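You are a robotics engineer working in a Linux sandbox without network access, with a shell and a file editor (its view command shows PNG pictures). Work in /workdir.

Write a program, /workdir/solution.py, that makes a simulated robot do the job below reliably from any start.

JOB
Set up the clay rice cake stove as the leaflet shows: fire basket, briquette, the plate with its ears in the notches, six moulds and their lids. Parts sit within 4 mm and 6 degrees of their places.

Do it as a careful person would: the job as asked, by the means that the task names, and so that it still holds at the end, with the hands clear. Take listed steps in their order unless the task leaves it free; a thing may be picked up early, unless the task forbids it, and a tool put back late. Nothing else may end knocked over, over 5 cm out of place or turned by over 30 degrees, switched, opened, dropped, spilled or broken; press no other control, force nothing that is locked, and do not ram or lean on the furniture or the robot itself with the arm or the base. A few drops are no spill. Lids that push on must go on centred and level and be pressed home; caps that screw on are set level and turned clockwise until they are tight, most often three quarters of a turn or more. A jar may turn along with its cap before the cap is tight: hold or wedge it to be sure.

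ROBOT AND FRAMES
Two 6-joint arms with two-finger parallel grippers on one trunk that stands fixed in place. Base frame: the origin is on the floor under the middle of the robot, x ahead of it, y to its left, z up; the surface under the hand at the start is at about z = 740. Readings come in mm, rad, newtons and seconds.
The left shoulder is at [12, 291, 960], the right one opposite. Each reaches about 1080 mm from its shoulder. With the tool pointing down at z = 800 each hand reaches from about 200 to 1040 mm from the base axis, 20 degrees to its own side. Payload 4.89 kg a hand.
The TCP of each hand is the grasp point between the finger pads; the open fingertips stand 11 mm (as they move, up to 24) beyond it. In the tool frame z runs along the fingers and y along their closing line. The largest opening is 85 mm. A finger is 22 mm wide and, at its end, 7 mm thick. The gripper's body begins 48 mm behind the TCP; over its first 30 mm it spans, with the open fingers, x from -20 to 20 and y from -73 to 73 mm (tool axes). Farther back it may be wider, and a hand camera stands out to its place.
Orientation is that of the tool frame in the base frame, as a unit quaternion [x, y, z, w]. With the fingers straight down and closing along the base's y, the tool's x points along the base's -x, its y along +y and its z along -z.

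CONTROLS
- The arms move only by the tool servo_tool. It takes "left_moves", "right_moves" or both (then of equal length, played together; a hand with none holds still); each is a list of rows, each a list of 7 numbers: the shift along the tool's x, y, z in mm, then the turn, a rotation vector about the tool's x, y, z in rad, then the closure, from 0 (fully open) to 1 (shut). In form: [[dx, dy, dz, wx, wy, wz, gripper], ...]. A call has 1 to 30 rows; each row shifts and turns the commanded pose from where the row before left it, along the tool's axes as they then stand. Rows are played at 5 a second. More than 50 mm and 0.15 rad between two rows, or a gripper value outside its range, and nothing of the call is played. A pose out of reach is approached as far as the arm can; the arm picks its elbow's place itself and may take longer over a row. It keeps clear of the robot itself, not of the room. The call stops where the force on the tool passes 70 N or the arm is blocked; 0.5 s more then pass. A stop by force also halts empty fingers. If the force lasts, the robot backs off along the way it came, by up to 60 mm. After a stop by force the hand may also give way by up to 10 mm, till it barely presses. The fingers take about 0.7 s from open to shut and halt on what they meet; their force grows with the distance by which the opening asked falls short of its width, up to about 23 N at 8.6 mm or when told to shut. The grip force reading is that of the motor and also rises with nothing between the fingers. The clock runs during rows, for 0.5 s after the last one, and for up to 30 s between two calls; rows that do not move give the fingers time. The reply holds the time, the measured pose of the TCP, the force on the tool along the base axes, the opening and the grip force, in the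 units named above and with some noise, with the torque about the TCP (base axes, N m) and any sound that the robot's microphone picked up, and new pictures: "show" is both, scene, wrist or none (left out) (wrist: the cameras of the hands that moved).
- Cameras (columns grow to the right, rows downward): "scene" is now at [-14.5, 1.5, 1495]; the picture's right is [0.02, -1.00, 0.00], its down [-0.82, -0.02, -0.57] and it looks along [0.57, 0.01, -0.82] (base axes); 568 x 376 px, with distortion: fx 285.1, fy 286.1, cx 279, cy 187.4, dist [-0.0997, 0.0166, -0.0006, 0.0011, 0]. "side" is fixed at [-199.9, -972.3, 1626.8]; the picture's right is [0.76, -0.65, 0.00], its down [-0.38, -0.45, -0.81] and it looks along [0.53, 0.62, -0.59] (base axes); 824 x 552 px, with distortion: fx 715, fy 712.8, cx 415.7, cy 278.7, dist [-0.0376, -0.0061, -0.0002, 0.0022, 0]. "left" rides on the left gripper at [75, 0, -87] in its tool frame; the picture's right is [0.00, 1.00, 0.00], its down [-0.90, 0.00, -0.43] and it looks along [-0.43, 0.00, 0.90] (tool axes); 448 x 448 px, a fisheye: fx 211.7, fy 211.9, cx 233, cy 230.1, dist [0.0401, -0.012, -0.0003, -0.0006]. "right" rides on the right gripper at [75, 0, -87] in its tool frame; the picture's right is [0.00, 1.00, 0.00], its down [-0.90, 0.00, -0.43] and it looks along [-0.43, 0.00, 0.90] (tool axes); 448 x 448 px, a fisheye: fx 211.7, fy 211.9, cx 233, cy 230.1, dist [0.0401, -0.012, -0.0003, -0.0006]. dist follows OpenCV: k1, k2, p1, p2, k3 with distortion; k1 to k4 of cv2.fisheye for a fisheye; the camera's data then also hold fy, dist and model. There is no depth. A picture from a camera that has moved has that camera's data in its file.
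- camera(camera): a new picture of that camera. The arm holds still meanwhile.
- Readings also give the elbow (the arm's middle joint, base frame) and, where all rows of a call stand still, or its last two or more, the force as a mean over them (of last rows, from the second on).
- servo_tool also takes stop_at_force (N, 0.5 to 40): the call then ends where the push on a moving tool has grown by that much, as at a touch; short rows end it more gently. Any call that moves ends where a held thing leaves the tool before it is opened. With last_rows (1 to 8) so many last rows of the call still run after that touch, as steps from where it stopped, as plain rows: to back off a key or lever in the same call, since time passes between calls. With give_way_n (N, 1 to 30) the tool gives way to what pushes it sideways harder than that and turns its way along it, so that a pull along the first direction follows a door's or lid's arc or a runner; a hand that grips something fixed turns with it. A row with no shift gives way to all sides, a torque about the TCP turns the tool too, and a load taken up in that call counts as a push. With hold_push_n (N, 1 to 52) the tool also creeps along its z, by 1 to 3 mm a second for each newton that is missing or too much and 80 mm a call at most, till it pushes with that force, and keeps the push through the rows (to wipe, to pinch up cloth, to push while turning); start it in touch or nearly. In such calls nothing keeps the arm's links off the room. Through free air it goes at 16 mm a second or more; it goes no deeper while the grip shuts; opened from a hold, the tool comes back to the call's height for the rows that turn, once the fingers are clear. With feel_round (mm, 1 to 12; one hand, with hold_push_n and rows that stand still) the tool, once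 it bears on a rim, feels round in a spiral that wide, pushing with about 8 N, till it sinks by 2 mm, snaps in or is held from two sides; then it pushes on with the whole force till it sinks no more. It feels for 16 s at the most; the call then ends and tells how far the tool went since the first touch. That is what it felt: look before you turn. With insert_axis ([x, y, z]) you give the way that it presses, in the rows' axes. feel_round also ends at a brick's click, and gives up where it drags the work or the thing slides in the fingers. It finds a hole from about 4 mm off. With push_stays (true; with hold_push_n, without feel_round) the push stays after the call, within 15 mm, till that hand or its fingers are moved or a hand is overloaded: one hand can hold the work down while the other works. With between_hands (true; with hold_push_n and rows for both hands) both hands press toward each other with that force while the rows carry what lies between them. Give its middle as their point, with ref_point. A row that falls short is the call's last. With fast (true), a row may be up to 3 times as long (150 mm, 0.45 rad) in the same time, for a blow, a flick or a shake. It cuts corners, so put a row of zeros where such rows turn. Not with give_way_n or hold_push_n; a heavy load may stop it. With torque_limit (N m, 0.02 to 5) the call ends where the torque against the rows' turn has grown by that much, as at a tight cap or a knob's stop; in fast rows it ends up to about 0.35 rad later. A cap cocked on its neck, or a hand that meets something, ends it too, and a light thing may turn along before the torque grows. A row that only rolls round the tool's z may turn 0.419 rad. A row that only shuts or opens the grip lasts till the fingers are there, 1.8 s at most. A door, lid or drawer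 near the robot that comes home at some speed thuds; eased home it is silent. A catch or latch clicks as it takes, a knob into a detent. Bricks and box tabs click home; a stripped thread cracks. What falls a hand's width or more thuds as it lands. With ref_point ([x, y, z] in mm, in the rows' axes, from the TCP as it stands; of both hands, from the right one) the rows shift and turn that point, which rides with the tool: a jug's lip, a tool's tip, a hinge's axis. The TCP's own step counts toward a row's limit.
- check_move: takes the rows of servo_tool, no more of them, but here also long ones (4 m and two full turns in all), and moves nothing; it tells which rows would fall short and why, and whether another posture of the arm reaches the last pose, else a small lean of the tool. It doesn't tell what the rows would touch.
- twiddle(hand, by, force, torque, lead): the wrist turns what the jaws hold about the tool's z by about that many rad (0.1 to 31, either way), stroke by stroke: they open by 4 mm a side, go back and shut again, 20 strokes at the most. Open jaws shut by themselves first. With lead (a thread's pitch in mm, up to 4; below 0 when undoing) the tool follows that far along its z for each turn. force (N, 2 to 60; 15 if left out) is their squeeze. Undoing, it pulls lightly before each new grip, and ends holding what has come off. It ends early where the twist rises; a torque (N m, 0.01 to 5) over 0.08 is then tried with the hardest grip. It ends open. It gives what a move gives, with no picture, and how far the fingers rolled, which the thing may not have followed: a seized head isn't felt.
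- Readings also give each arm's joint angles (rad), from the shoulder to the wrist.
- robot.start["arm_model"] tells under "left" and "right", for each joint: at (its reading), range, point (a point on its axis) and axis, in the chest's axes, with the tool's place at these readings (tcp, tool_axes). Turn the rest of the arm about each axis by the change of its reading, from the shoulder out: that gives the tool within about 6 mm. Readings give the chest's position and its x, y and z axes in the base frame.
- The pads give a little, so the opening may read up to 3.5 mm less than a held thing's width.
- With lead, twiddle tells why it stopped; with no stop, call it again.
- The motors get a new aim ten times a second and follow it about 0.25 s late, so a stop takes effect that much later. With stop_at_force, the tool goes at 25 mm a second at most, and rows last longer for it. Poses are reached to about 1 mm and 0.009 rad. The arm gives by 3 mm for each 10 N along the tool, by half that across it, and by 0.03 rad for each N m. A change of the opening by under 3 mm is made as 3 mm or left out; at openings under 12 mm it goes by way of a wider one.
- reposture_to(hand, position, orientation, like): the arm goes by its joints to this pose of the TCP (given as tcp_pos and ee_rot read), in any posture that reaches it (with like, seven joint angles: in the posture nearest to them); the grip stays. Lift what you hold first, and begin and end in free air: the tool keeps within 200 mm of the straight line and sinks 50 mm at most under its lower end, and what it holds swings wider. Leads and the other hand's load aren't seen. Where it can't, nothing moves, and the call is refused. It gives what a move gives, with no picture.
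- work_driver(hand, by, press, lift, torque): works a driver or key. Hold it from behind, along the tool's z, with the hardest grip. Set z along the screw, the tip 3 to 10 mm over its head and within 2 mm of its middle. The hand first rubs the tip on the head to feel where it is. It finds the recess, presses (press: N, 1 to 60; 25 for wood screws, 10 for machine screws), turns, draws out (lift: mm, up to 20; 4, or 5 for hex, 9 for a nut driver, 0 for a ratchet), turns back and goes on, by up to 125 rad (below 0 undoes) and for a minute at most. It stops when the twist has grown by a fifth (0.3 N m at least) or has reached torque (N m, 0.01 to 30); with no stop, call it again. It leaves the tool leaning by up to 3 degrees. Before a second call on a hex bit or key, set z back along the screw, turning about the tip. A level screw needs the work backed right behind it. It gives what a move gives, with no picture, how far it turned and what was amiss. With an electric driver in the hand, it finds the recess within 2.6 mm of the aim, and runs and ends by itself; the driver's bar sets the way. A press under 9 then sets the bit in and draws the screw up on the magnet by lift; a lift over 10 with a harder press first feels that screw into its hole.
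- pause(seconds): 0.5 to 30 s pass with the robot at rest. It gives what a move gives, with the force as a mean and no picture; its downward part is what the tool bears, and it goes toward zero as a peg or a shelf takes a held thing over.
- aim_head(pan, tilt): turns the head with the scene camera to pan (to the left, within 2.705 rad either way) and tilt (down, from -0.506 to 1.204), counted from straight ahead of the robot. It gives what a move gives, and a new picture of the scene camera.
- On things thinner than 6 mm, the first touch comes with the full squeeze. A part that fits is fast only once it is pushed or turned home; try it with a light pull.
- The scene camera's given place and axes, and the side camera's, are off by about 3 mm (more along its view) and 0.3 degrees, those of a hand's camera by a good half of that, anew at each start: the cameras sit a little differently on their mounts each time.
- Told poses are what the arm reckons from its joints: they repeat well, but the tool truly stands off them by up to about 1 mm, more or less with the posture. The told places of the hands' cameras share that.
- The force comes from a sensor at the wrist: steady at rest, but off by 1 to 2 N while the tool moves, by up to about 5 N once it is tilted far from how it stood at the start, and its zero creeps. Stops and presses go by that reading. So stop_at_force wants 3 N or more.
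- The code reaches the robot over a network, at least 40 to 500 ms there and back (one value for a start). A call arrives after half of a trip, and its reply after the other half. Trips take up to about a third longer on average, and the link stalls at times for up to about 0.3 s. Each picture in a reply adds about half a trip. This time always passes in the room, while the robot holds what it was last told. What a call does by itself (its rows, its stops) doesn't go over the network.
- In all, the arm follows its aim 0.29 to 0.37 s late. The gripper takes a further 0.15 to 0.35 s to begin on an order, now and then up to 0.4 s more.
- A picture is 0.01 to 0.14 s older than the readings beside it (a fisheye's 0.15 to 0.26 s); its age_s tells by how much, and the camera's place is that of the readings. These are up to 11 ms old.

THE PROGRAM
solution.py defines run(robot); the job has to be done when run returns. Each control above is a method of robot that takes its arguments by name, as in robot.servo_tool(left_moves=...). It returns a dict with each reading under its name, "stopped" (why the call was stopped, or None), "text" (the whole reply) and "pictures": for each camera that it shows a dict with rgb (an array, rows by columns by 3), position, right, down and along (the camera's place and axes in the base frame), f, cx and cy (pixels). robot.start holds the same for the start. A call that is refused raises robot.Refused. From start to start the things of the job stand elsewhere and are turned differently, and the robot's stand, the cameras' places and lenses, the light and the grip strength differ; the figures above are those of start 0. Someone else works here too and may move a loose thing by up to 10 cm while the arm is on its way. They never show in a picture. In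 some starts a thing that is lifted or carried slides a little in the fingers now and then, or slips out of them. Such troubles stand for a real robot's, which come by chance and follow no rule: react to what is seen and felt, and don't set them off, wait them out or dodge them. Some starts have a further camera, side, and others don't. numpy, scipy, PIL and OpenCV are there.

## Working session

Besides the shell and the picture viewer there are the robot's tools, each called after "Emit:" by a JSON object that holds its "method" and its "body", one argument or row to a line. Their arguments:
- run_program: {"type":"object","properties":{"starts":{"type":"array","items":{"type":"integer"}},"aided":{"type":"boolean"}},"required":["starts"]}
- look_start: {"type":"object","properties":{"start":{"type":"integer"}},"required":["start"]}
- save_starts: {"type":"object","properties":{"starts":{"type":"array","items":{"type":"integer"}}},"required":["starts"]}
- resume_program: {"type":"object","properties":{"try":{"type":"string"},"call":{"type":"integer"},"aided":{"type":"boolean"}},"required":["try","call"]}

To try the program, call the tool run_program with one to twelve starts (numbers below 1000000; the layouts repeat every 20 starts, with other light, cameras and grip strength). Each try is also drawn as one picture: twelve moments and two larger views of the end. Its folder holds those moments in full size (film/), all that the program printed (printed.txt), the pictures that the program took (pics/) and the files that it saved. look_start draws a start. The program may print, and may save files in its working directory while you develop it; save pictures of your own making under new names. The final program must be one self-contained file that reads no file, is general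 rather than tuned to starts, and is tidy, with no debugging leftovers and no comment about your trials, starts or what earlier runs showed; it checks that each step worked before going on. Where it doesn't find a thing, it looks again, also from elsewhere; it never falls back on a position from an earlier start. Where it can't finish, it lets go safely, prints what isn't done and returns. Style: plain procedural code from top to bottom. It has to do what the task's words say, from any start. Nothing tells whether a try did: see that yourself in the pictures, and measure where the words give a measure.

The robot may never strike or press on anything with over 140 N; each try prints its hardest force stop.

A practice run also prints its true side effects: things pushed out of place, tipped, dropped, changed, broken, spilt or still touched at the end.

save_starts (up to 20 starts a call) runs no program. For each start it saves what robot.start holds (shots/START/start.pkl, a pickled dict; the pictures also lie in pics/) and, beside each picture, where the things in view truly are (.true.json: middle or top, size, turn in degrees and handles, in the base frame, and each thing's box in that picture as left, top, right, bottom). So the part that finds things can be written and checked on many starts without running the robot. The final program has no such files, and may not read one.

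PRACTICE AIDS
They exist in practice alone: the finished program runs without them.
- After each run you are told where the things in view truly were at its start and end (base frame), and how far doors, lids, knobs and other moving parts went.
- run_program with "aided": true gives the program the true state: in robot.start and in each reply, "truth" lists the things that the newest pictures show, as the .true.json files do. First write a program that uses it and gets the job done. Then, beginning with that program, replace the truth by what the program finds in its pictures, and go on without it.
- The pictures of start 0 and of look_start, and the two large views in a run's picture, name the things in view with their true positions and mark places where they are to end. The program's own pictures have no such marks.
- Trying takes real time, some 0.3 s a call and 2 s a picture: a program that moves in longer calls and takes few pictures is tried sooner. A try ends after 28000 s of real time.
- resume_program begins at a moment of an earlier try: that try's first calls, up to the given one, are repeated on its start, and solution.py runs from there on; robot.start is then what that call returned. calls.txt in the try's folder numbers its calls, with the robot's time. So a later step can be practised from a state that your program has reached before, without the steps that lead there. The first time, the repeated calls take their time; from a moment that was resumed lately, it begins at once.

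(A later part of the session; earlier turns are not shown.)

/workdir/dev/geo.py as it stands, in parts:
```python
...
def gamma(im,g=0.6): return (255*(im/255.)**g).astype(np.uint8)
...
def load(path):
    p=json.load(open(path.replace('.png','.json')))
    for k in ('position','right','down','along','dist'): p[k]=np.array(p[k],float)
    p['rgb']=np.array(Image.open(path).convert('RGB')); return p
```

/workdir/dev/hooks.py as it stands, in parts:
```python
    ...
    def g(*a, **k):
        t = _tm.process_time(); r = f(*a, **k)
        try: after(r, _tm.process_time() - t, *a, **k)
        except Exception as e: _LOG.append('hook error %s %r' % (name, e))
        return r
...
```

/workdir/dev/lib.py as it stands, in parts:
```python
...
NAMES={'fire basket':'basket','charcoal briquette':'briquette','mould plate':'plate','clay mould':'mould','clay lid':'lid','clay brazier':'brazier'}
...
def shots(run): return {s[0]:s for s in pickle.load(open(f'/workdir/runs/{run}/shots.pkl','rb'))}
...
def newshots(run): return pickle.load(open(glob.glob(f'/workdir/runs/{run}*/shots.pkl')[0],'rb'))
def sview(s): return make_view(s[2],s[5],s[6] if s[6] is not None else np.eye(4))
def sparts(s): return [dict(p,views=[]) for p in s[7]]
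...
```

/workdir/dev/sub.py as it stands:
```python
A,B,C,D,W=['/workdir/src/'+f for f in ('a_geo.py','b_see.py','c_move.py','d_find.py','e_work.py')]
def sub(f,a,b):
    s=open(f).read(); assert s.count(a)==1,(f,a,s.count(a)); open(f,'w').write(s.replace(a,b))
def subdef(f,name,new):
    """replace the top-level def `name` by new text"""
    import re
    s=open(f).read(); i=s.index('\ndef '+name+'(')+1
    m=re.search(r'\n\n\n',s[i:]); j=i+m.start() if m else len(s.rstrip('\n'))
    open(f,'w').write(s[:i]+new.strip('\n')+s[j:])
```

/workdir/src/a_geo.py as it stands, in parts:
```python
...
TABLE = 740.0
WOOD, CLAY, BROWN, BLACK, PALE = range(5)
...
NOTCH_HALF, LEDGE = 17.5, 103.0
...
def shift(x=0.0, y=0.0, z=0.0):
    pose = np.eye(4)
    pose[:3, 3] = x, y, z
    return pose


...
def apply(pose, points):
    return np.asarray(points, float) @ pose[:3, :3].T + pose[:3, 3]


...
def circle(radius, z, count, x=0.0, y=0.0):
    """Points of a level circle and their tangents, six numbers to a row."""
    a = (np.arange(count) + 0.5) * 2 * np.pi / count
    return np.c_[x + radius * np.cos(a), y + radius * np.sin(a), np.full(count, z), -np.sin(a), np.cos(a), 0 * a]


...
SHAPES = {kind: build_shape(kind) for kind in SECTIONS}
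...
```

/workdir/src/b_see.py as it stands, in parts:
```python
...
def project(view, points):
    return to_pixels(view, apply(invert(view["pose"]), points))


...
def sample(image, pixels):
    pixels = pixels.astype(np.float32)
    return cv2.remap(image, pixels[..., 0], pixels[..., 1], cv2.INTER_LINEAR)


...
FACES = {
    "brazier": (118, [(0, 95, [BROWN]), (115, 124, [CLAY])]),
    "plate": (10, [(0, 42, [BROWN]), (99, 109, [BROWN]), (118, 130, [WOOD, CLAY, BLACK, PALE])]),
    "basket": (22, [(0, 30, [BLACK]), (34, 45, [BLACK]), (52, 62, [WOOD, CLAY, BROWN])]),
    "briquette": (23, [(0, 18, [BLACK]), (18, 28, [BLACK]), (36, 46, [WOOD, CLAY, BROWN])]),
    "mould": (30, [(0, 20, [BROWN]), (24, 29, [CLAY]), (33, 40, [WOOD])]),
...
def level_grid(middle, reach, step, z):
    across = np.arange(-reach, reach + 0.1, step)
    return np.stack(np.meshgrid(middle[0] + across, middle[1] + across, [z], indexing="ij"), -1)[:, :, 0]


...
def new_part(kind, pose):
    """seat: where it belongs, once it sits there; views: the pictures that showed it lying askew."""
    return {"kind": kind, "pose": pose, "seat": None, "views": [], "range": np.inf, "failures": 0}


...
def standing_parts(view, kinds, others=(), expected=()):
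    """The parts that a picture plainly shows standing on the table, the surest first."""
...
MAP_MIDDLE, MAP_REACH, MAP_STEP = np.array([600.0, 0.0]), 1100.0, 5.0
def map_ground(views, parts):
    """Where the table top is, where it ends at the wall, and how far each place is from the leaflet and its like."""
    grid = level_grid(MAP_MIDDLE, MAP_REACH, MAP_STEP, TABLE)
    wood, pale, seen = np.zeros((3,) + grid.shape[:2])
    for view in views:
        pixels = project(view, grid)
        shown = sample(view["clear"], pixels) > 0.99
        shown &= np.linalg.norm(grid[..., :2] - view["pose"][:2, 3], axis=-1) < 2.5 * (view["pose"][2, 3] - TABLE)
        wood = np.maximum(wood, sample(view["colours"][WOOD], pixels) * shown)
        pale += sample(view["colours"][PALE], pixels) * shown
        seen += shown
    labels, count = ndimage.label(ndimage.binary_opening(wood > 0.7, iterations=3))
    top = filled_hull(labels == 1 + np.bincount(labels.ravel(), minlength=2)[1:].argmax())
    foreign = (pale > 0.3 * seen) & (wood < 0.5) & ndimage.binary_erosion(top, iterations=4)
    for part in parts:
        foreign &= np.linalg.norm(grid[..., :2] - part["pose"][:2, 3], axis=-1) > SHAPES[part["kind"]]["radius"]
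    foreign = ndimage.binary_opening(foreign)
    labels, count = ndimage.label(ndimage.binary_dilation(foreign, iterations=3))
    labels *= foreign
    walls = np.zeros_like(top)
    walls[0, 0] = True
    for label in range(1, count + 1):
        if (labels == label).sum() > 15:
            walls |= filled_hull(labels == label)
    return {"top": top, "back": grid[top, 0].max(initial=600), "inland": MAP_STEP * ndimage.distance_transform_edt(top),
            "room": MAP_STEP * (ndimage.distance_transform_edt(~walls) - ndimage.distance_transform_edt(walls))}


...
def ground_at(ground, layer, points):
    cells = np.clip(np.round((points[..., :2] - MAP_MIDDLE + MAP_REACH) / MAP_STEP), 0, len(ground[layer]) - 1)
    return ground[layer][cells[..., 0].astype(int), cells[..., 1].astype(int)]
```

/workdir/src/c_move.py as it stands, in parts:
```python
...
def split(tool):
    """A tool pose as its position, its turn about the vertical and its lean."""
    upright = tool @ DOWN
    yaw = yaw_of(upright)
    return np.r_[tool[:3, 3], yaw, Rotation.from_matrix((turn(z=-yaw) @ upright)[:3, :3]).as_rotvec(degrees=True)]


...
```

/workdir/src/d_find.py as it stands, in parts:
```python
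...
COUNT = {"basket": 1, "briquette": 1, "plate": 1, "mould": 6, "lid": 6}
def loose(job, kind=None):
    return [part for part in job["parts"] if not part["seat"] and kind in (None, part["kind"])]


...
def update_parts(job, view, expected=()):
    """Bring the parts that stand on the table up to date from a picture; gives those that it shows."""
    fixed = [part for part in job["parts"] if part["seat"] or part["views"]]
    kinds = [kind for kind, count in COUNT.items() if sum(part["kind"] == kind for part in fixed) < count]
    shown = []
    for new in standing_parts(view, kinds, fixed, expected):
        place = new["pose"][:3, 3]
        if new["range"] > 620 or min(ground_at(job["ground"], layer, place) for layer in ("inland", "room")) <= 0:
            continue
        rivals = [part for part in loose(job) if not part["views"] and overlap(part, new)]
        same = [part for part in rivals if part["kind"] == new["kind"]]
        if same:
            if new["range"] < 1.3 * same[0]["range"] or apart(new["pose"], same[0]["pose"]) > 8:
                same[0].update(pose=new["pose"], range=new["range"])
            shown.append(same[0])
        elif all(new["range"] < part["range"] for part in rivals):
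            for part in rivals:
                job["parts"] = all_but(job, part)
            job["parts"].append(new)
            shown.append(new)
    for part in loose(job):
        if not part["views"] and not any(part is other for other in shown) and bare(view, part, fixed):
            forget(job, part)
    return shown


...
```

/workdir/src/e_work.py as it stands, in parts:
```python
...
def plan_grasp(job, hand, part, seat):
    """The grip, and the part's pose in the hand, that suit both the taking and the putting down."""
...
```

Emit:
{"method": "run_program", "body": {
  "starts": [57,58,51,52,53,55],
  "aided": true
}}

```text
start 57: the program ran to its end; ended at 621 s after 306 calls; force stops 0; side effects: none; picture: runs/016_start57/film.png
truly, at the start (base frame, mm): fire basket middle [375.0, 201.0, 757.0], turned -79.0 degrees; charcoal briquette middle [351.0, -36.0, 762.0], turned 1.0 degrees; mould plate middle [593.0, 358.0, 765.0], turned -92.0 degrees; clay mould middle [675.0, -166.0, 755.0], turned 91.0 degrees; clay lid middle [436.0, -341.0, 757.0], turned -86.0 degrees; clay mould middle [834.0, -335.0, 755.0], turned 122.0 degrees; clay lid middle [431.0, -220.0, 757.0], turned -83.0 degrees; clay mould middle [696.0, -302.0, 755.0], turned -84.0 degrees; clay lid middle [551.0, -414.0, 757.0], turned 41.0 degrees; clay mould middle [370.0, 67.0, 755.0], turned -154.0 degrees; clay lid middle [585.0, -203.0, 757.0], turned -90.0 degrees; clay mould middle [456.0, -133.0, 755.0], turned -99.0 degrees; clay lid middle [353.0, -136.0, 757.0], turned 81.0 degrees; clay mould middle [454.0, -436.0, 755.0], turned 108.0 degrees; clay lid middle [350.0, -343.0, 757.0], turned 140.0 degrees; clay brazier middle [557.0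, 40.0, 799.0], turned -90.0 degrees
truly, at the end (base frame, mm): fire basket middle [558.0, 39.0, 801.0], turned -80.0 degrees; charcoal briquette middle [557.0, 40.0, 810.0], turned -42.0 degrees; mould plate middle [556.0, 40.0, 868.0], turned -90.0 degrees; clay mould middle [486.0, 40.0, 851.0], turned 104.0 degrees; clay lid middle [630.0, 40.0, 877.0], turned -85.0 degrees; clay mould middle [520.0, -21.0, 851.0], turned -163.0 degrees; clay lid middle [486.0, 41.0, 877.0], turned -68.0 degrees; clay mould middle [629.0, 40.0, 851.0], turned -116.0 degrees; clay lid middle [594.0, -23.0, 877.0], turned 58.0 degrees; clay mould middle [521.0, 102.0, 851.0], turned 161.0 degrees; clay lid middle [522.0, 102.0, 877.0], turned -90.0 degrees; clay mould middle [593.0, 103.0, 851.0], turned -98.0 degrees; clay lid middle [593.0, 102.0, 877.0], turned 81.0 degrees; clay mould middle [593.0, -23.0, 851.0], turned 78.0 degrees; clay lid middle [520.0, -22.0, 877.0], turned 123.0 degrees; bottom bearing middle [397.0, -630.0, 751.0], turned -90.0 degrees
The stove is set up.

start 58: the program ran to its end; ended at 494 s after 287 calls; force stops 0; side effects: none; picture: runs/016_start58/film.png
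truly, at the start (base frame, mm): fire basket middle [406.0, 424.0, 757.0], turned 29.0 degrees; charcoal briquette middle [414.0, 168.0, 762.0], turned -128.0 degrees; mould plate middle [624.0, 503.0, 765.0], turned 178.0 degrees; clay mould middle [631.0, -362.0, 755.0], turned -164.0 degrees; clay lid middle [487.0, -60.0, 757.0], turned -101.0 degrees; clay mould middle [705.0, -42.0, 755.0], turned -26.0 degrees; clay lid middle [579.0, -50.0, 757.0], turned -3.0 degrees; clay mould middle [800.0, -272.0, 755.0], turned -165.0 degrees; clay lid middle [595.0, -168.0, 757.0], turned -126.0 degrees; clay mould middle [408.0, -79.0, 755.0], turned 91.0 degrees; clay lid middle [364.0, 74.0, 757.0], turned 175.0 degrees; clay mould middle [692.0, -182.0, 755.0], turned 60.0 degrees; clay lid middle [376.0, -227.0, 757.0], turned -95.0 degrees; clay mould middle [477.0, -284.0, 755.0], turned -136.0 degrees; clay lid middle [470.0, -165.0, 757.0], turned 174.0 degrees; clay brazier middle [607.0, 140.0, 799.0], turned -90.0 degrees
truly, at the end (base frame, mm): fire basket middle [607.0, 141.0, 801.0], turned 30.0 degrees; charcoal briquette middle [607.0, 140.0, 810.0], turned -144.0 degrees; mould plate middle [607.0, 140.0, 868.0], turned 90.0 degrees; clay mould middle [644.0, 78.0, 851.0], turned 168.0 degrees; clay lid middle [573.0, 202.0, 877.0], turned -103.0 degrees; clay mould middle [644.0, 204.0, 851.0], turned -57.0 degrees; clay lid middle [644.0, 203.0, 877.0], turned -78.0 degrees; clay mould middle [572.0, 78.0, 851.0], turned 106.0 degrees; clay lid middle [680.0, 141.0, 877.0], turned -127.0 degrees; clay mould middle [572.0, 202.0, 851.0], turned 60.0 degrees; clay lid middle [535.0, 141.0, 877.0], turned -170.0 degrees; clay mould middle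 [681.0, 142.0, 851.0], turned 44.0 degrees; clay lid middle [573.0, 78.0, 877.0], turned -110.0 degrees; clay mould middle [536.0, 141.0, 851.0], turned -121.0 degrees; clay lid middle [643.0, 79.0, 877.0], turned 174.0 degrees; bottom bearing middle [447.0, -530.0, 751.0], turned -90.0 degrees
The stove is set up.

start 51: the program ran to its end; ended at 2065 s after 721 calls; force stops 0; side effects: none; picture: runs/016_start51/film.png
truly, at the start (base frame, mm): fire basket middle [281.0, 233.0, 757.0], turned 89.0 degrees; charcoal briquette middle [272.0, 56.0, 762.0], turned 37.0 degrees; mould plate middle [489.0, 371.0, 765.0], turned 95.0 degrees; clay mould middle [582.0, -130.0, 755.0], turned -89.0 degrees; clay lid middle [360.0, -136.0, 757.0], turned -90.0 degrees; clay mould middle [643.0, -230.0, 755.0], turned -167.0 degrees; clay lid middle [325.0, -229.0, 757.0], turned 128.0 degrees; clay mould middle [738.0, -206.0, 755.0], turned 154.0 degrees; clay lid middle [542.0, -358.0, 757.0], turned 66.0 degrees; clay mould middle [504.0, -187.0, 755.0], turned 6.0 degrees; clay lid middle [287.0, -30.0, 757.0], turned -91.0 degrees; clay mould middle [420.0, -297.0, 755.0], turned 118.0 degrees; clay lid middle [276.0, -138.0, 757.0], turned -10.0 degrees; clay mould middle [420.0, -422.0, 755.0], turned -115.0 degrees; clay lid middle [289.0, -367.0, 757.0], turned 14.0 degrees; clay brazier middle [457.0, 40.0, 799.0], turned -90.0 degrees
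truly, at the end (base frame, mm): fire basket middle [457.0, 40.0, 801.0], turned 106.0 degrees; charcoal briquette middle [456.0, 40.0, 810.0], turned 37.0 degrees; mould plate middle [457.0, 40.0, 868.0], turned 90.0 degrees; clay mould middle [493.0, 102.0, 851.0], turned -73.0 degrees; clay lid middle [360.0, -136.0, 757.0], turned -90.0 degrees; clay mould middle [529.0, 40.0, 851.0], turned 132.0 degrees; clay lid middle [325.0, -229.0, 757.0], turned 128.0 degrees; clay mould middle [738.0, -206.0, 755.0], turned 154.0 degrees; clay lid middle [542.0, -358.0, 757.0], turned 66.0 degrees; clay mould middle [421.0, 101.0, 851.0], turned -10.0 degrees; clay lid middle [287.0, -30.0, 757.0], turned -91.0 degrees; clay mould middle [385.0, 39.0, 851.0], turned 149.0 degrees; clay lid middle [276.0, -138.0, 757.0], turned -10.0 degrees; clay mould middle [493.0, -24.0, 851.0], turned 170.0 degrees; clay lid middle [289.0, -367.0, 757.0], turned 14.0 degrees; plain roller middle [509.0, -700.0, 770.0], turned 180.0 degrees
Not in place: 1 x mould, 6 x lid

start 52: the program ran to its end; ended at 547 s after 281 calls; force stops 0; side effects: none; picture: runs/016_start52/film.png
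truly, at the start (base frame, mm): fire basket middle [355.0, 189.0, 757.0], turned 74.0 degrees; charcoal briquette middle [326.0, 30.0, 762.0], turned 86.0 degrees; mould plate middle [566.0, 342.0, 765.0], turned -85.0 degrees; clay mould middle [669.0, -174.0, 755.0], turned -106.0 degrees; clay lid middle [443.0, -149.0, 757.0], turned -87.0 degrees; clay mould middle [739.0, -352.0, 755.0], turned -136.0 degrees; clay lid middle [344.0, -97.0, 757.0], turned 148.0 degrees; clay mould middle [807.0, -243.0, 755.0], turned 97.0 degrees; clay lid middle [353.0, -185.0, 757.0], turned -7.0 degrees; clay mould middle [545.0, -176.0, 755.0], turned -78.0 degrees; clay lid middle [353.0, -336.0, 757.0], turned -122.0 degrees; clay mould middle [445.0, -265.0, 755.0], turned -65.0 degrees; clay lid middle [493.0, -437.0, 757.0], turned 146.0 degrees; clay mould middle [655.0, -319.0, 755.0], turned -3.0 degrees; clay lid middle [537.0, -287.0, 757.0], turned 124.0 degrees; clay brazier middle [557.0, 40.0, 799.0], turned -90.0 degrees
truly, at the end (base frame, mm): fire basket middle [557.0, 40.0, 801.0], turned 72.0 degrees; charcoal briquette middle [556.0, 40.0, 810.0], turned 85.0 degrees; mould plate middle [557.0, 40.0, 868.0], turned -90.0 degrees; clay mould middle [521.0, 103.0, 851.0], turned -136.0 degrees; clay lid middle [593.0, 102.0, 877.0], turned -87.0 degrees; clay mould middle [522.0, -22.0, 851.0], turned -104.0 degrees; clay lid middle [521.0, 102.0, 877.0], turned 148.0 degrees; clay mould middle [592.0, -24.0, 851.0], turned -54.0 degrees; clay lid middle [630.0, 41.0, 877.0], turned -8.0 degrees; clay mould middle [593.0, 103.0, 851.0], turned -65.0 degrees; clay lid middle [593.0, -23.0, 877.0], turned -122.0 degrees; clay mould middle [630.0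, 40.0, 851.0], turned -78.0 degrees; clay lid middle [522.0, -23.0, 877.0], turned 145.0 degrees; clay mould middle [484.0, 41.0, 851.0], turned 13.0 degrees; clay lid middle [485.0, 39.0, 877.0], turned 124.0 degrees; bottom bearing middle [397.0, -630.0, 751.0], turned -90.0 degrees
The stove is set up.

start 53: the program ran to its end; ended at 561 s after 298 calls; force stops 0; side effects: none; picture: runs/016_start53/film.png
truly, at the start (base frame, mm): fire basket middle [271.0, 262.0, 757.0], turned -74.0 degrees; charcoal briquette middle [274.0, 106.0, 762.0], turned -117.0 degrees; mould plate middle [478.0, 383.0, 765.0], turned -94.0 degrees; clay mould middle [549.0, -147.0, 755.0], turned -84.0 degrees; clay lid middle [309.0, -368.0, 757.0], turned 89.0 degrees; clay mould middle [399.0, -427.0, 755.0], turned 151.0 degrees; clay lid middle [687.0, -195.0, 757.0], turned 124.0 degrees; clay mould middle [701.0, -320.0, 755.0], turned -146.0 degrees; clay lid middle [514.0, -382.0, 757.0], turned -23.0 degrees; clay mould middle [435.0, -134.0, 755.0], turned -80.0 degrees; clay lid middle [232.0, -284.0, 757.0], turned -78.0 degrees; clay mould middle [528.0, -257.0, 755.0], turned -113.0 degrees; clay lid middle [259.0, -74.0, 757.0], turned 175.0 degrees; clay mould middle [399.0, -317.0, 755.0], turned -24.0 degrees; clay lid middle [278.0, -177.0, 757.0], turned 14.0 degrees; leaflet middle [738.0, 84.0, 873.0], turned -86.0 degrees
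truly, at the end (base frame, mm): fire basket middle [458.0, 40.0, 801.0], turned -29.0 degrees; charcoal briquette middle [457.0, 41.0, 810.0], turned -146.0 degrees; mould plate middle [457.0, 41.0, 868.0], turned -90.0 degrees; clay mould middle [494.0, 104.0, 851.0], turned -40.0 degrees; clay lid middle [495.0, -21.0, 877.0], turned 105.0 degrees; clay mould middle [494.0, -20.0, 851.0], turned 122.0 degrees; clay lid middle [531.0, 42.0, 877.0], turned 33.0 degrees; clay mould middle [422.0, -22.0, 851.0], turned 124.0 degrees; clay lid middle [423.0, -21.0, 877.0], turned -37.0 degrees; clay mould middle [421.0, 103.0, 851.0], turned 132.0 degrees; clay lid middle [386.0, 42.0, 877.0], turned -93.0 degrees; clay mould middle [386.0, 41.0, 851.0], turned -83.0 degrees; clay lid middle [494.0, 104.0, 877.0], turned 175.0 degrees; clay mould middle [531.0, 43.0, 851.0], turned -38.0 degrees; clay lid middle [422.0, 104.0, 877.0], turned 14.0 degrees; plain roller middle [509.0, -700.0, 770.0], turned 180.0 degrees
The stove is set up.

start 55: the program ran to its end; ended at 556 s after 307 calls; force stops 0; side effects: none; picture: runs/016_start55/film.png
truly, at the start (base frame, mm): fire basket middle [271.0, 157.0, 757.0], turned -93.0 degrees; charcoal briquette middle [236.0, 53.0, 762.0], turned 23.0 degrees; mould plate middle [453.0, 341.0, 765.0], turned 3.0 degrees; clay mould middle [572.0, -209.0, 755.0], turned 96.0 degrees; clay lid middle [477.0, -278.0, 757.0], turned 94.0 degrees; clay mould middle [601.0, -500.0, 755.0], turned -111.0 degrees; clay lid middle [350.0, -214.0, 757.0], turned 8.0 degrees; clay mould middle [551.0, -376.0, 755.0], turned -7.0 degrees; clay lid middle [361.0, -434.0, 757.0], turned -124.0 degrees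; clay mould middle [456.0, -192.0, 755.0], turned -89.0 degrees; clay lid middle [284.0, -113.0, 757.0], turned -2.0 degrees; clay mould middle [690.0, -254.0, 755.0], turned 1.0 degrees; clay lid middle [257.0, -187.0, 757.0], turned -88.0 degrees; clay mould middle [386.0, -325.0, 755.0], turned -6.0 degrees; clay lid middle [276.0, -325.0, 757.0], turned -172.0 degrees; leaflet middle [745.0, 18.0, 873.0], turned -96.0 degrees
truly, at the end (base frame, mm): fire basket middle [458.0, -11.0, 801.0], turned -79.0 degrees; mould plate middle [457.0, -10.0, 868.0], turned 90.0 degrees; clay mould middle [495.0, 53.0, 851.0], turned 125.0 degrees; clay lid middle [530.0, -10.0, 877.0], turned 94.0 degrees; clay mould middle [421.0, -70.0, 851.0], turned -38.0 degrees; clay lid middle [494.0, 54.0, 877.0], turned 8.0 degrees; clay mould middle [531.0, -9.0, 851.0], turned -38.0 degrees; clay lid middle [493.0, -72.0, 877.0], turned -124.0 degrees; clay mould middle [422.0, 52.0, 851.0], turned 120.0 degrees; clay lid middle [423.0, 53.0, 877.0], turned -17.0 degrees; clay mould middle [493.0, -73.0, 851.0], turned -63.0 degrees; clay lid middle [387.0, -8.0, 877.0], turned -73.0 degrees; clay mould middle [386.0, -9.0, 851.0], turned 23.0 degrees; clay lid middle [421.0, -71.0, 877.0], turned -157.0 degrees; plain roller middle [509.0, -750.0, 770.0], turned 180.0 degrees; drive roller middle [429.0, -763.0, 770.0], turned 180.0 degrees
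The stove is set up.
```

```bash
cd /workdir && python3 dev/logsum.py 016_start51 | cut -c1-200 | head -60; grep -n "PLAN\|take" runs/016_start51/log.txt | sed -n 15,50p | cut -c1-200
```

```text
== 016_start51 707 2064.5 
     43.4 survey Counter({'lid': 6, 'mould': 5, 'brazier': 1, 'plate': 1, 'basket': 1, 'briquette': 1}) err [ 1.  -0.6  0. ] tilt 0/0 yaw 0.2
     58.9 take False [281.7 231.9 740. ] cpu 0.5
     68.5   lying basket [341.7 256.9 738. ] [335.9 256.  740.4] q 0.72 err [ 0.8 -0.9  0.4] tilt 0/0 cpu 4.0
     68.5   lying basket [196.7 131.9 746. ] [189.9 143.4 799.9] q 0.07 err [-129.8 -113.6   35.3] tilt 116/0 cpu 3.5
     68.5   lying basket [196.7 196.9 746. ] [206.7 187.3 787.2] q 0.07 err [-145.2  -69.7   32.2] tilt 83/0 cpu 3.6
     68.5   lying basket [281.7 246.9 754. ] [271.5 246.1 793.2] q 0.01 err [-52.  -11.3  23.8] tilt 137/0 cpu 3.6
     68.5 INSPECT [281.7 231.9 740. ] views 3 missing ['mould'] farther 1
     90.9 INSPECT [416.7  -3.1 819. ] views 3 missing ['mould'] farther 4
     99.4 INSPECT [321.7 291.9 763. ] views 3 missing ['mould'] farther 4
    125.5 NOTE refused ('basket', 0)
    132.4 INSPECT [457.6  39.7 784. ] views 3 missing ['mould'] farther 4
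    145.2 INSPECT [532.6 329.7 755. ] views 3 missing ['mould'] farther 2
    153.9 INSPECT [472.6  69.7 811. ] views 3 missing ['mould'] farther 4
    182.8 NOTE refused ('briquette', 0)
    189.5 INSPECT [457.8  39.4 788. ] views 3 missing ['mould'] farther 4
    200.6 INSPECT [527.8 329.4 755. ] views 3 missing ['mould'] farther 2
    209.3 INSPECT [472.8  74.4 811. ] views 3 missing ['mould'] farther 4
    234.8 NOTE refused ('plate', 0)
    241.1   seat ('mould', 0) False [0.15, 0.17] target err [-160.9  231.5   96. ] tilt 0/0
    241.1   seat ('mould', 1) False [0.15, 0.2] target err [-118.7  225.8   96. ] tilt 0/0
    241.1   seat ('mould', 2) False [0.14, 0.18] target err [-82.3 163.4  96. ] tilt 0/0
    241.1   seat ('mould', 3) False [0.16, 0.17] target err [-88.1 106.7  96. ] tilt 0/0
    241.1   seat ('mould', 4) False [0.15, 0.15] target err [-52.3 169.4  96. ] tilt 0/0
    241.1   seat ('mould', 5) False [0.16, 0.16] target err [-88.7 231.8  96. ] tilt 0/0
    241.1 INSPECT [458.2  39.7 843. ] views 3 missing ['mould'] farther 0
    437.5 INSPECT [767.1 315.2 755. ] views 3 missing ['mould'] farther 0
    447.5 INSPECT [802.1 335.2 755. ] views 3 missing ['mould'] farther 0
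    460.2   lying mould [ 727.1 -219.8  740. ] [ 735.3 -206.4  741.6] q 0.65 err [-1.9 -0.1  1.5] tilt 3/0 cpu 2.8
    460.2   lying mould [ 692.1 -204.8  756. ] [ 701.4 -180.1  756.2] q 0.01 err [-23.9  19.1   5.6] tilt 73/0 cpu 2.8
    460.2 INSPECT [ 737.1 -219.8  755. ] views 3 missing [] farther 0
    475.6 take False [ 735.3 -206.4  740. ] cpu 0.3
    487.7   lying mould [ 725.3 -221.4  740. ] [ 735.8 -206.6  739.9] q 0.66 err [-1.5 -0.3 -0.1] tilt 3/0 cpu 2.8
    487.7   lying mould [ 690.3 -206.4  756. ] [ 704.7 -182.5  747.4] q 0.00 err [-20.6  18.2  -1.5] tilt 66/0 cpu 2.8
    487.7   lying mould [ 760.3 -241.4  740. ] [ 738.8 -249.2  763.9] q 0.00 err [ 15.4 -43.6  12.2] tilt 77/0 cpu 2.7
    487.7 INSPECT [ 735.3 -206.4  740. ] views 3 missing [] farther 0
    504.9 take False [ 735.8 -206.6  740. ] cpu 0.3
    516.1   lying mould [ 725.8 -221.6  740. ] [ 735.5 -206.5  740.6] q 0.66 err [-1.7 -0.2  0.6] tilt 3/0 cpu 2.6
    516.1   lying mould [ 690.8 -206.6  756. ] [ 736.1 -198.6  735.2] q 0.27 err [-1.1  3.9 -5.2] tilt 14/0 cpu 2.5
    516.1 INSPECT [ 735.8 -206.6  740. ] views 3 missing [] farther 0
    535.0 take False [ 735.5 -206.5  740. ] cpu 0.4
    551.1   lying mould [ 725.5 -221.5  740. ] [ 735.2 -206.   741. ] q 0.65 err [-1.9  0.1  0.9] tilt 4/0 cpu 2.4
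    551.1   lying mould [ 690.5 -206.5  756. ] [ 727.7 -195.4  735.5] q 0.07 err [-4.5  5.2 -6.8] tilt 32/0 cpu 2.5
    551.1 INSPECT [ 735.5 -206.5  740. ] views 3 missing [] farther 0
    567.4 take False [ 735.2 -206.   740. ] cpu 0.4
    581.1   lying mould [ 725.2 -221.   740. ] [ 736.  -206.1  739.8] q 0.67 err [-1.3 -0.  -0.2] tilt 3/0 cpu 2.7
    581.1   lying mould [ 690.2 -206.   756. ] [ 728.2 -200.2  738.5] q 0.24 err [-4.4  2.8 -2.9] tilt 24/0 cpu 2.8
    581.1 INSPECT [ 735.2 -206.   740. ] views 3 missing [] farther 0
    596.9 take False [ 736.  -206.1  740. ] cpu 0.3
    609.0   lying mould [ 726.  -221.1  740. ] [ 735.4 -207.   740.8] q 0.66 err [-1.8 -0.4  0.7] tilt 4/0 cpu 2.8
    609.0   lying mould [ 691.  -206.1  756. ] [ 718.8 -213.1  741.3] q 0.11 err [-11.5  -4.2  -1.1] tilt 33/0 cpu 2.8
    609.0   lying mould [ 761.  -241.1  740. ] [ 771.4 -241.4  768.7] q 0.00 err [ 20.3 -42.2  11.2] tilt 100/0 cpu 2.9
    609.0 INSPECT [ 736.  -206.1  740. ] views 3 missing [] farther 0
    630.2 take False [ 735.4 -207.   740. ] cpu 0.4
    644.7   lying mould [ 725.4 -222.   740. ] [ 735.  -205.7  741.3] q 0.65 err [-1.9  0.2  1.3] tilt 4/0 cpu 2.5
    644.7   lying mould [ 690.4 -207.   756. ] [ 708.6 -180.   754.6] q 0.02 err [-18.8  18.5   7.2] tilt 60/0 cpu 2.7
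    644.7 INSPECT [ 735.4 -207.   740. ] views 3 missing [] farther 0
    659.4 take False [ 735.  -205.7  740. ] cpu 0.3
    670.6   lying mould [ 725.  -220.7  740. ] [ 735.4 -207.   741.1] q 0.67 err [-1.7 -0.5  1.1] tilt 4/0 cpu 2.9
    670.6   lying mould [ 690.  -205.7  756. ] [ 693.3 -179.5  766. ] q 0.01 err [-30.7  21.3  12.2] tilt 85/0 cpu 2.7
169: 330.4 PLAN ('mould', 1) right [ 420.1 -296.7  740. ] tilt 0 (array([ 420.1, -296.7,  776.7,    0. ,    0. ,   -0. ,    0. ]), 76, np.True_) cpu 1.3
175: 343.4 take True [ 420.1 -296.7  740. ] cpu 0.6
184: 356.6 PLAN ('mould', 3) right [ 420.1 -421.7  740. ] tilt 0 (array([ 420.1, -421.7,  776.7,    0. ,    0. ,   -0. ,    0. ]), 76, np.True_) cpu 1.6
190: 370.5 take True [ 419.9 -421.2  740. ] cpu 0.5
225: 460.2 PLAN ('mould', 2) right [ 735.3 -206.4  740. ] tilt 0 (array([ 729.3, -216.9,  777. ,   60. ,    0. ,  -42. ,    0. ]), 76, np.True_) cpu 2.8
228: 475.6 take False [ 735.3 -206.4  740. ] cpu 0.3
236: 487.7 PLAN ('mould', 2) right [ 735.8 -206.6  740. ] tilt 0 (array([ 732.9, -209.6,  779.1,   45. ,    0. ,  -15. ,   -0. ]), 76, np.True_) cpu 2.6
239: 504.9 take False [ 735.8 -206.6  740. ] cpu 0.3
246: 516.1 PLAN ('mould', 2) right [ 735.5 -206.5  740. ] tilt 0 (array([ 729.4, -217.1,  777. , -120. ,    0. ,   42. ,   -0. ]), 76, np.True_) cpu 2.7
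249: 535.0 take False [ 735.5 -206.5  740. ] cpu 0.4
256: 551.1 PLAN ('mould', 2) right [ 735.2 -206.   740. ] tilt 0 (array([ 733.9, -210.6,  781. ,   75. ,    0. ,  -15. ,    0. ]), 76, np.True_) cpu 2.8
259: 567.4 take False [ 735.2 -206.   740. ] cpu 0.4
266: 581.1 PLAN ('mould', 2) right [ 736.  -206.1  740. ] tilt 0 (array([ 730. , -216.6,  777. ,   60. ,    0. ,  -42. ,    0. ]), 76, np.True_) cpu 3.4
269: 596.9 take False [ 736.  -206.1  740. ] cpu 0.3
277: 609.0 PLAN ('mould', 2) right [ 735.4 -207.   740. ] tilt 0 (array([ 735.4, -219.1,  777. ,   90. ,    0. ,  -42. ,    0. ]), 76, np.True_) cpu 3.2
280: 630.2 take False [ 735.4 -207.   740. ] cpu 0.4
287: 644.7 PLAN ('mould', 2) right [ 735.  -205.7  740. ] tilt 0 (array([ 724.5, -211.8,  777. ,   30. ,   -0. ,  -42. ,    0. ]), 76, np.True_) cpu 3.3
290: 659.4 take False [ 735.  -205.7  740. ] cpu 0.3
298: 670.6 PLAN ('mould', 2) right [ 735.4 -207.   740. ] tilt 0 (array([ 732.5, -210. ,  779.1,   45. ,    0. ,  -15. ,   -0. ]), 76, np.True_) cpu 3.5
301: 688.7 take False [ 735.4 -207.   740. ] cpu 0.3
308: 700.0 PLAN ('mould', 2) right [ 735.8 -205.8  740. ] tilt 0 (array([ 736.9, -209.9,  779.1,  105. ,   -0. ,  -15. ,   -0. ]), 76, np.True_) cpu 3.5
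311: 719.2 take False [ 735.8 -205.8  740. ] cpu 0.5
319: 734.5 PLAN ('mould', 2) right [ 735.6 -206.8  740. ] tilt 0 (array([ 727. , -215.4,  777. , -135. ,    0. ,   42. ,   -0. ]), 76, np.True_) cpu 3.5
322: 758.2 take False [ 735.6 -206.8  740. ] cpu 0.5
330: 774.9 PLAN ('mould', 2) right [ 736.  -207.1  740. ] tilt 0 (array([ 734.9, -211.1,  779.1,   75. ,    0. ,  -15. ,    0. ]), 76, np.True_) cpu 4.0
333: 795.9 take False [ 736.  -207.1  740. ] cpu 0.4
340: 809.5 PLAN ('mould', 2) right [ 736.  -206.8  740. ] tilt 0 (array([ 729.9, -217.3,  777. ,   60. ,    0. ,  -42. ,    0. ]), 76, np.True_) cpu 3.8
343: 825.6 take False [ 736.  -206.8  740. ] cpu 0.3
350: 837.6 PLAN ('mould', 2) right [ 736.2 -206.1  740. ] tilt 0 (array([ 736.2, -218.2,  777. ,  -90. ,    0. ,   42. ,    0. ]), 76, np.True_) cpu 3.7
353: 855.8 take False [ 736.2 -206.1  740. ] cpu 0.4
360: 870.3 PLAN ('mould', 2) right [ 735.8 -206.9  740. ] tilt 0 (array([ 735.8, -219.1,  777. ,   90. ,    0. ,  -42. ,    0. ]), 76, np.True_) cpu 4.0
363: 889.4 take False [ 735.8 -206.9  740. ] cpu 0.4
371: 903.9 PLAN ('mould', 2) right [ 736.1 -207.   740. ] tilt 0 (array([ 742.2, -217.5,  777. ,  -60. ,    0. ,   42. ,   -0. ]), 76, np.True_) cpu 4.0
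374: 923.5 take False [ 736.1 -207.   740. ] cpu 0.6
381: 935.8 PLAN ('mould', 2) right [ 736.  -206.4  740. ] tilt 0 (array([ 725.5, -212.4,  777. ,   30. ,   -0. ,  -42. ,    0. ]), 76, np.True_) cpu 3.9
384: 951.0 take False [ 736.  -206.4  740. ] cpu 0.2
```

```bash
cd /workdir/dev && cat > t45.py <<'E'
from lib import *
run=sys.argv[1]
S=newshots(run); V=[sview(s) for s in S[:10]]; P=sparts(S[10]); g=map_ground(V,P)
grid=level_grid(MAP_MIDDLE,MAP_REACH,MAP_STEP,TABLE)
ims=[]
for v in V[:4]+V[4:5]+V[8:9]:
    px=project(v,grid); im=sample(gamma(v['rgb'],.8).astype(np.float32),px)*sample(v['clear'],px)[...,None]
    im=im.astype(np.uint8); w=(g['room']<=0); e=w^ndimage.binary_erosion(w); im[e]=(255,0,0)
    t=g['top']; im[t^ndimage.binary_erosion(t)]=(0,255,0)
    ims.append(cv2.resize(im[130:340,110:350][::-1,::-1],None,fx=2,fy=2))
Image.fromarray(np.vstack([np.hstack(ims[:3]),np.hstack(ims[3:])])).save('o.png')
print(ground_at(g,'room',np.array([738,-206.,0])))
E
python3 t45.py 016_start51
```

```text
-21.213203435596423
```

View /workdir/dev/o.png

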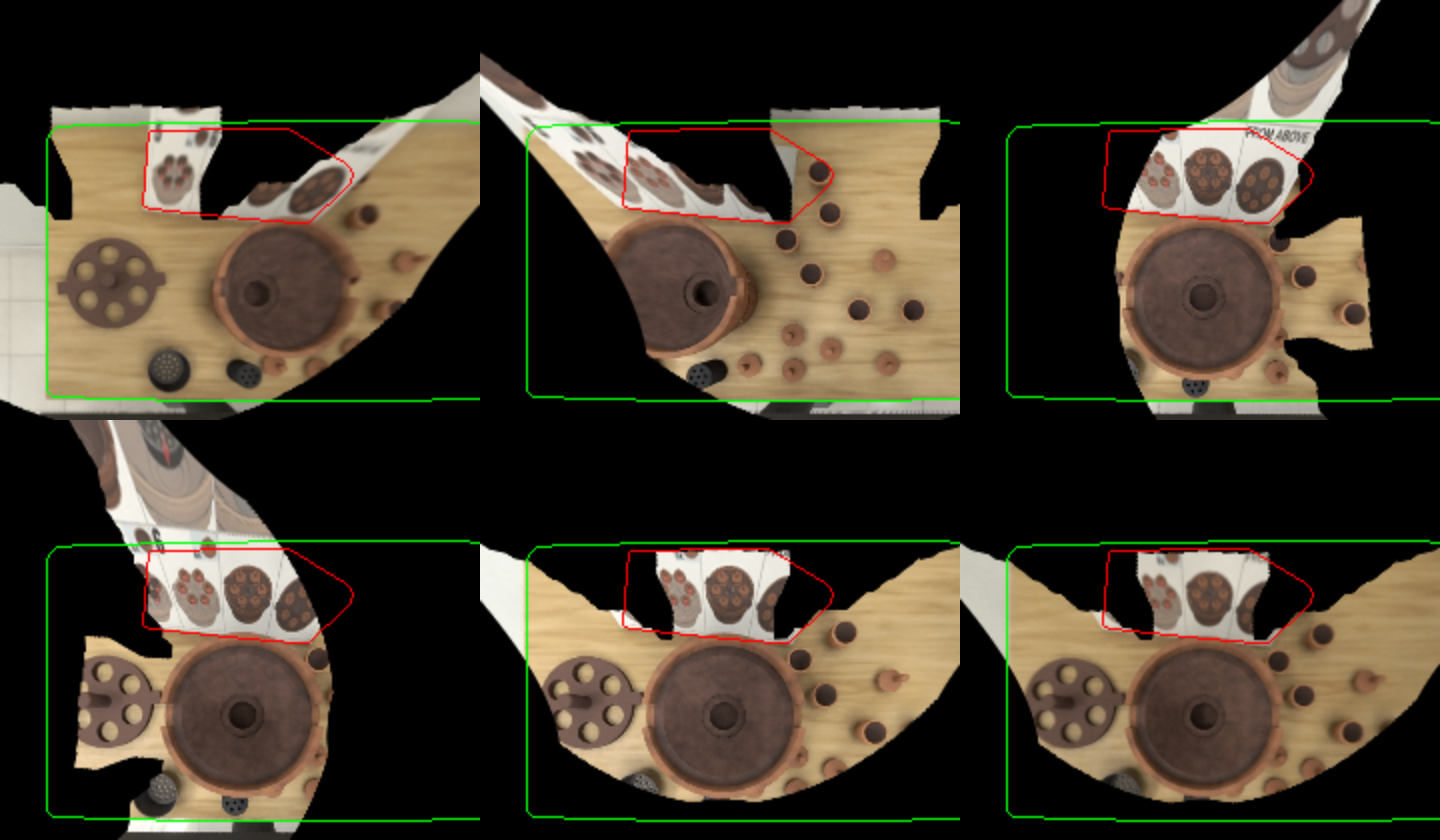

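```bash
cd /workdir/dev && cat > t46.py <<'E'
from lib import *
np.set_printoptions(precision=0,suppress=True,linewidth=200)
runs=sorted(glob.glob('../runs/01[0246]_*')+glob.glob('../runs/015_*'))[int(sys.argv[1])::2]
for d in runs:
    try: S=pickle.load(open(d+'/shots.pkl','rb'))
    except Exception: continue
    V=[sview(s) for s in S[:10]]; P=sparts(S[10]); g=map_ground(V,P[:1])
    T={(NAMES[t['name']],tuple(t['centre'])) for s in S[:10] for t in s[3] if t['name'] in NAMES}
    for i,v in enumerate(V):
        for p in standing_parts(v,list(COUNT),P[:1]):
            if p['range']>620: continue
            xy=p['pose'][:3,3]; e=min([np.hypot(*(xy[:2]-c[:2])) for k,c in T if k==p['kind']]+[999])
            room,inl=ground_at(g,'room',xy),ground_at(g,'inland',xy)
            if e>10 or room<45:
                px=project(v,apply(p['pose'],circle(SHAPES[p['kind']]['radius']+14,FACES[p['kind']][0],36)[:,:3]))[None]
                w=(sample(v['colours'][WOOD],px)*sample(v['clear'],px)).mean()
                print(d[-11:],i,p['kind'],xy[:2],'FALSE' if e>10 else 'true','e %.0f room %.0f inland %.0f wood %.2f'%(e,room,inl,w),flush=True)
E
(timeout 560 python3 t46.py 0 > /tmp/a0 2>&1 &  timeout 560 python3 t46.py 1 > /tmp/a1 2>&1; wait); cat /tmp/a0 /tmp/a1
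```

```text
012_start21 1 lid [542.  25.] FALSE e 10 room 406 inland 50 wood 0.66
015_start45 0 lid [383. -56.] FALSE e 12 room 360 inland 90 wood 0.48
016_start51 1 mould [ 740. -208.] true e 3 room -18 inland 160 wood 0.95
012_start29 1 lid [ 806. -107.] true e 4 room 10 inland 190 wood 1.00
012_start29 8 lid [ 516. -233.] FALSE e 10 room 283 inland 221 wood 0.75
014_start43 7 lid [ 498. -366.] FALSE e 11 room 311 inland 160 wood 0.57
016_start52 1 mould [ 805. -247.] true e 4 room 11 inland 195 wood 0.99
```

```bash
cd /workdir/dev && cat > p11.py <<'E'
from sub import *
sub(D,"""        if new["range"] > 620 or min(ground_at(job["ground"], layer, place) for layer in ("inland", "room")) <= 0:
            continue
""","""        on_leaflet = ground_at(job["ground"], "room", place) < -55  # the map's fringe may hold real parts
        if new["range"] > 620 or on_leaflet or not ground_at(job["ground"], "top", place):
            continue
""")
sub(B,"""        foreign &= np.linalg.norm(grid[..., :2] - part["pose"][:2, 3], axis=-1) > SHAPES[part["kind"]]["radius"]
""","""        extent = max(SHAPES[part["kind"]]["radius"], 40)
        foreign &= np.linalg.norm(grid[..., :2] - part["pose"][:2, 3], axis=-1) > extent
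""")
E
python3 p11.py; cat > t47.py <<'E'
from lib import *
np.set_printoptions(precision=0,suppress=True,linewidth=200)
class R:
    def check_move(self,**k): return {'text':'every row is in reach'}
st=pickle.load(open('../shots/0/start.pkl','rb'))
sh={h:np.add(st['chest position'],st['arm_model'][h]['point'][0]) for h in ('left','right')}
for run in sys.argv[1:]:
    S=newshots(run); V=[sview(s) for s in S[:10]]; P=sparts(S[10])[:1]
    job={'robot':R(),'parts':P,'shoulder':sh,'aim':{h:S[10][4] for h in sh},'opening':{h:76 for h in sh},'reading':{h+'_opening':85 for h in sh},'headroom':35,'ground':map_ground(V,P),'tried':[],'suspects':[]}
    for v in V: update_parts(job,v)
    job['ground']=map_ground(V,job['parts'])
    print(run,collections.Counter(p['kind'] for p in job['parts']))
    b=P[0]['pose']; job['parts']=[p for p in job['parts'] if p['kind'] in('brazier','mould','lid')]+[dict(new_part('plate',b@shift(z=LEDGE)),seat=('plate',0))]
    for p in loose(job,'mould'):
        r=ground_at(job['ground'],'room',p['pose'][:3,3])
        if r<80: print(p['pose'][:2,3],r,split(plan_grasp(job,'right',p,('mould',2))[1]))
E
python3 t47.py 016_start51 016_start52 012_start29
```

```text
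016_start51 Counter({'lid': 6, 'mould': 6, 'brazier': 1, 'basket': 1, 'plate': 1, 'briquette': 1})
[ 581. -131.] 60.20797289396148 [ 581. -131.  777.   15.   -0.   -0.   -0.]
[ 740. -208.] 14.142135623730951 [ 738. -212.  779.   60.    0.  -15.   -0.]
016_start52 Counter({'lid': 6, 'mould': 6, 'brazier': 1, 'plate': 1, 'briquette': 1, 'basket': 1})
[ 805. -247.] 65.0 [ 805. -247.  777.   75.   -0.   -0.    0.]
012_start29 Counter({'lid': 6, 'mould': 6, 'brazier': 1, 'basket': 1, 'plate': 1, 'briquette': 1})
```

```bash
cd /workdir && python3 dev/logsum.py 016_start52 016_start53 016_start55 016_start57 016_start58 | grep -v "lying.*q 0.[012]\|seat (.*False" | cut -c1-170
```

```text
== 016_start52 281  547.2 
     47.4 survey Counter({'lid': 6, 'mould': 6, 'brazier': 1, 'plate': 1, 'basket': 1, 'briquette': 1}) err [-1.5  0.7  0.5] tilt 0/0 yaw -0.1
    141.8 NOTE refused ('plate', 0)
    149.2 INSPECT [555.6  40.8 843.5] views 3 missing [] farther 0
    339.7 NOTE refused ('mould', 2)
    356.3 INSPECT [521.7 -23.8 836.5] views 3 missing [] farther 0
    468.1 NOTE refused ('lid', 1)
    485.8 INSPECT [485.8  37.7 860.4] views 3 missing [] farther 0
== 016_start53 295  561.4 
     44.8 survey Counter({'lid': 6, 'mould': 6, 'brazier': 1, 'plate': 1, 'basket': 1, 'briquette': 1}) err [ 0.3 -0.8 -0.3] tilt 0/0 yaw -0.0
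     81.6 NOTE refused ('basket', 0)
     88.9 INSPECT [457.2  39.2 783.7] views 3 missing [] farther 0
    116.5 NOTE refused ('briquette', 0)
    124.2 INSPECT [457.3  39.4 787.7] views 3 missing [] farther 0
    331.7 NOTE refused ('mould', 0)
    350.5 INSPECT [494.8 -21.1 835.8] views 3 missing [] farther 0
    436.8 NOTE refused ('lid', 1)
    453.1 INSPECT [531.6  42.9 859.8] views 3 missing [] farther 0
    533.4 NOTE refused ('lid', 0)
    552.8 INSPECT [496.2 -19.9 859.8] views 3 missing [] farther 0
== 016_start55 305  556.1 
     43.3 survey Counter({'lid': 6, 'mould': 6, 'brazier': 1, 'plate': 1, 'basket': 1, 'briquette': 1}) err [ 0.9 -0.  -0.4] tilt 0/0 yaw -0.2
    132.5 NOTE refused ('plate', 0)
    139.4 INSPECT [458.5 -10.  842.6] views 3 missing [] farther 0
  slide mould  168.8  [ 2.2  0.3 -0.7 -0.3  0.3]
    230.4 NOTE refused ('mould', 1)
    246.1 INSPECT [385.1  -9.1 835.5] views 3 missing [] farther 0
    254.8 take False [ 687.2 -258.6  740. ] cpu 0.5
    262.3 take False [ 612.5 -220.1  740. ] cpu 0.3
    349.3 NOTE refused ('mould', 3)
    369.1 INSPECT [492.5 -71.9 835.6] views 3 missing [] farther 0
    491.0 NOTE refused ('lid', 2)
    506.3 INSPECT [420.7 -71.  859.6] views 3 missing [] farther 0
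    529.3 NOTE refused ('lid', 3)
    548.1 INSPECT [492.2 -71.8 859.6] views 3 missing [] farther 0
== 016_start57 303  620.8 
     49.7 survey Counter({'lid': 6, 'mould': 6, 'brazier': 1, 'briquette': 1, 'plate': 1, 'basket': 1}) err [-0.7 -1.3 -0.7] tilt 0/0 yaw -0.2
     90.8 NOTE refused ('basket', 0)
     99.4 INSPECT [556.6  38.4 783.3] views 3 missing [] farther 0
    158.7 NOTE refused ('plate', 0)
    166.7 INSPECT [556.6  38.8 842.3] views 3 missing [] farther 0
    232.4 NOTE refused ('mould', 2)
    251.8 INSPECT [592.8 101.2 835.3] views 3 missing [] farther 0
  slide mould  273.1  [ 1.6  0.3 10.3 -1.3 -0.2]
    377.1 NOTE refused ('mould', 0)
    396.2 INSPECT [591.9 -23.7 835.4] views 3 missing [] farther 0
    457.7 NOTE refused ('lid', 2)
    476.6 INSPECT [593.3 102.  859.4] views 3 missing [] farther 0
    592.0 NOTE refused ('lid', 0)
    611.3 INSPECT [593.4 -22.5 859.4] views 3 missing [] farther 0
== 016_start58 285  494.0 
     43.4 survey Counter({'lid': 6, 'mould': 6, 'brazier': 1, 'briquette': 1, 'plate': 1, 'basket': 1}) err [-0.6  0.4  0. ] tilt 0/0 yaw -0.1
    292.3 NOTE refused ('mould', 0)
    305.3 INSPECT [643.8  77.6 836. ] views 3 missing [] farther 0
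    358.0 NOTE refused ('lid', 3)
    377.1 INSPECT [572.  202.4 859.9] views 3 missing [] farther 0
    448.6 NOTE refused ('lid', 0)
    462.9 INSPECT [644.   78.1 859.9] views 3 missing [] farther 0
('basket', 'gap') 5 [0.1  0.12 0.5  1.24 1.3 ]
('basket', 'load sup') 10 [0.59 0.6  0.65 0.67 0.67]
('basket', 'seat off') 7 [0.28 0.37 0.81 1.16 1.24]
('basket', 'seat sup') 7 [0.64 0.66 0.7  0.72 0.72]
('basket', 'stove sup') 5 [0.81 0.81 0.82 0.85 0.85]
('briquette', 'gap') 5 [-1.   -0.98 -0.7  -0.46 -0.4 ]
('briquette', 'load sup') 10 [0.76 0.78 0.85 0.88 0.89]
('briquette', 'seat off') 6 [0.61 0.67 1.03 1.46 1.5 ]
('briquette', 'seat sup') 6 [0.78 0.8  0.88 0.92 0.92]
('briquette', 'stove sup') 5 [0.74 0.75 0.81 0.84 0.84]
('lid', 'gap') 30 [-1.6  -1.5  -0.2   0.87  1.5 ]
('lid', 'load sup') 60 [0.   0.59 0.87 0.94 0.97]
('lid', 'seat off') 69 [0.   0.17 1.08 1.98 2.32]
('lid', 'seat sup') 69 [0.78 0.81 0.91 0.98 0.99]
('lid', 'stove sup') 35 [0.77 0.78 0.83 0.89 0.91]
('mould', 'gap') 30 [0.5  0.59 1.65 2.66 2.9 ]
('mould', 'load sup') 60 [0.79 0.82 0.93 0.98 0.99]
('mould', 'seat off') 67 [0.14 0.33 0.85 2.02 2.19]
('mould', 'seat sup') 67 [0.82 0.85 0.9  0.97 0.97]
('mould', 'stove sup') 35 [0.76 0.77 0.84 0.89 0.9 ]
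('plate', 'gap') 5 [-0.1  -0.06  0.2   0.2   0.2 ]
('plate', 'load sup') 10 [0.83 0.83 0.87 0.89 0.89]
('plate', 'seat off') 8 [0.1  0.22 0.55 1.69 1.75]
('plate', 'seat sup') 8 [0.82 0.82 0.85 0.88 0.88]
('plate', 'stove sup') 5 [0.82 0.82 0.85 0.88 0.88]
```

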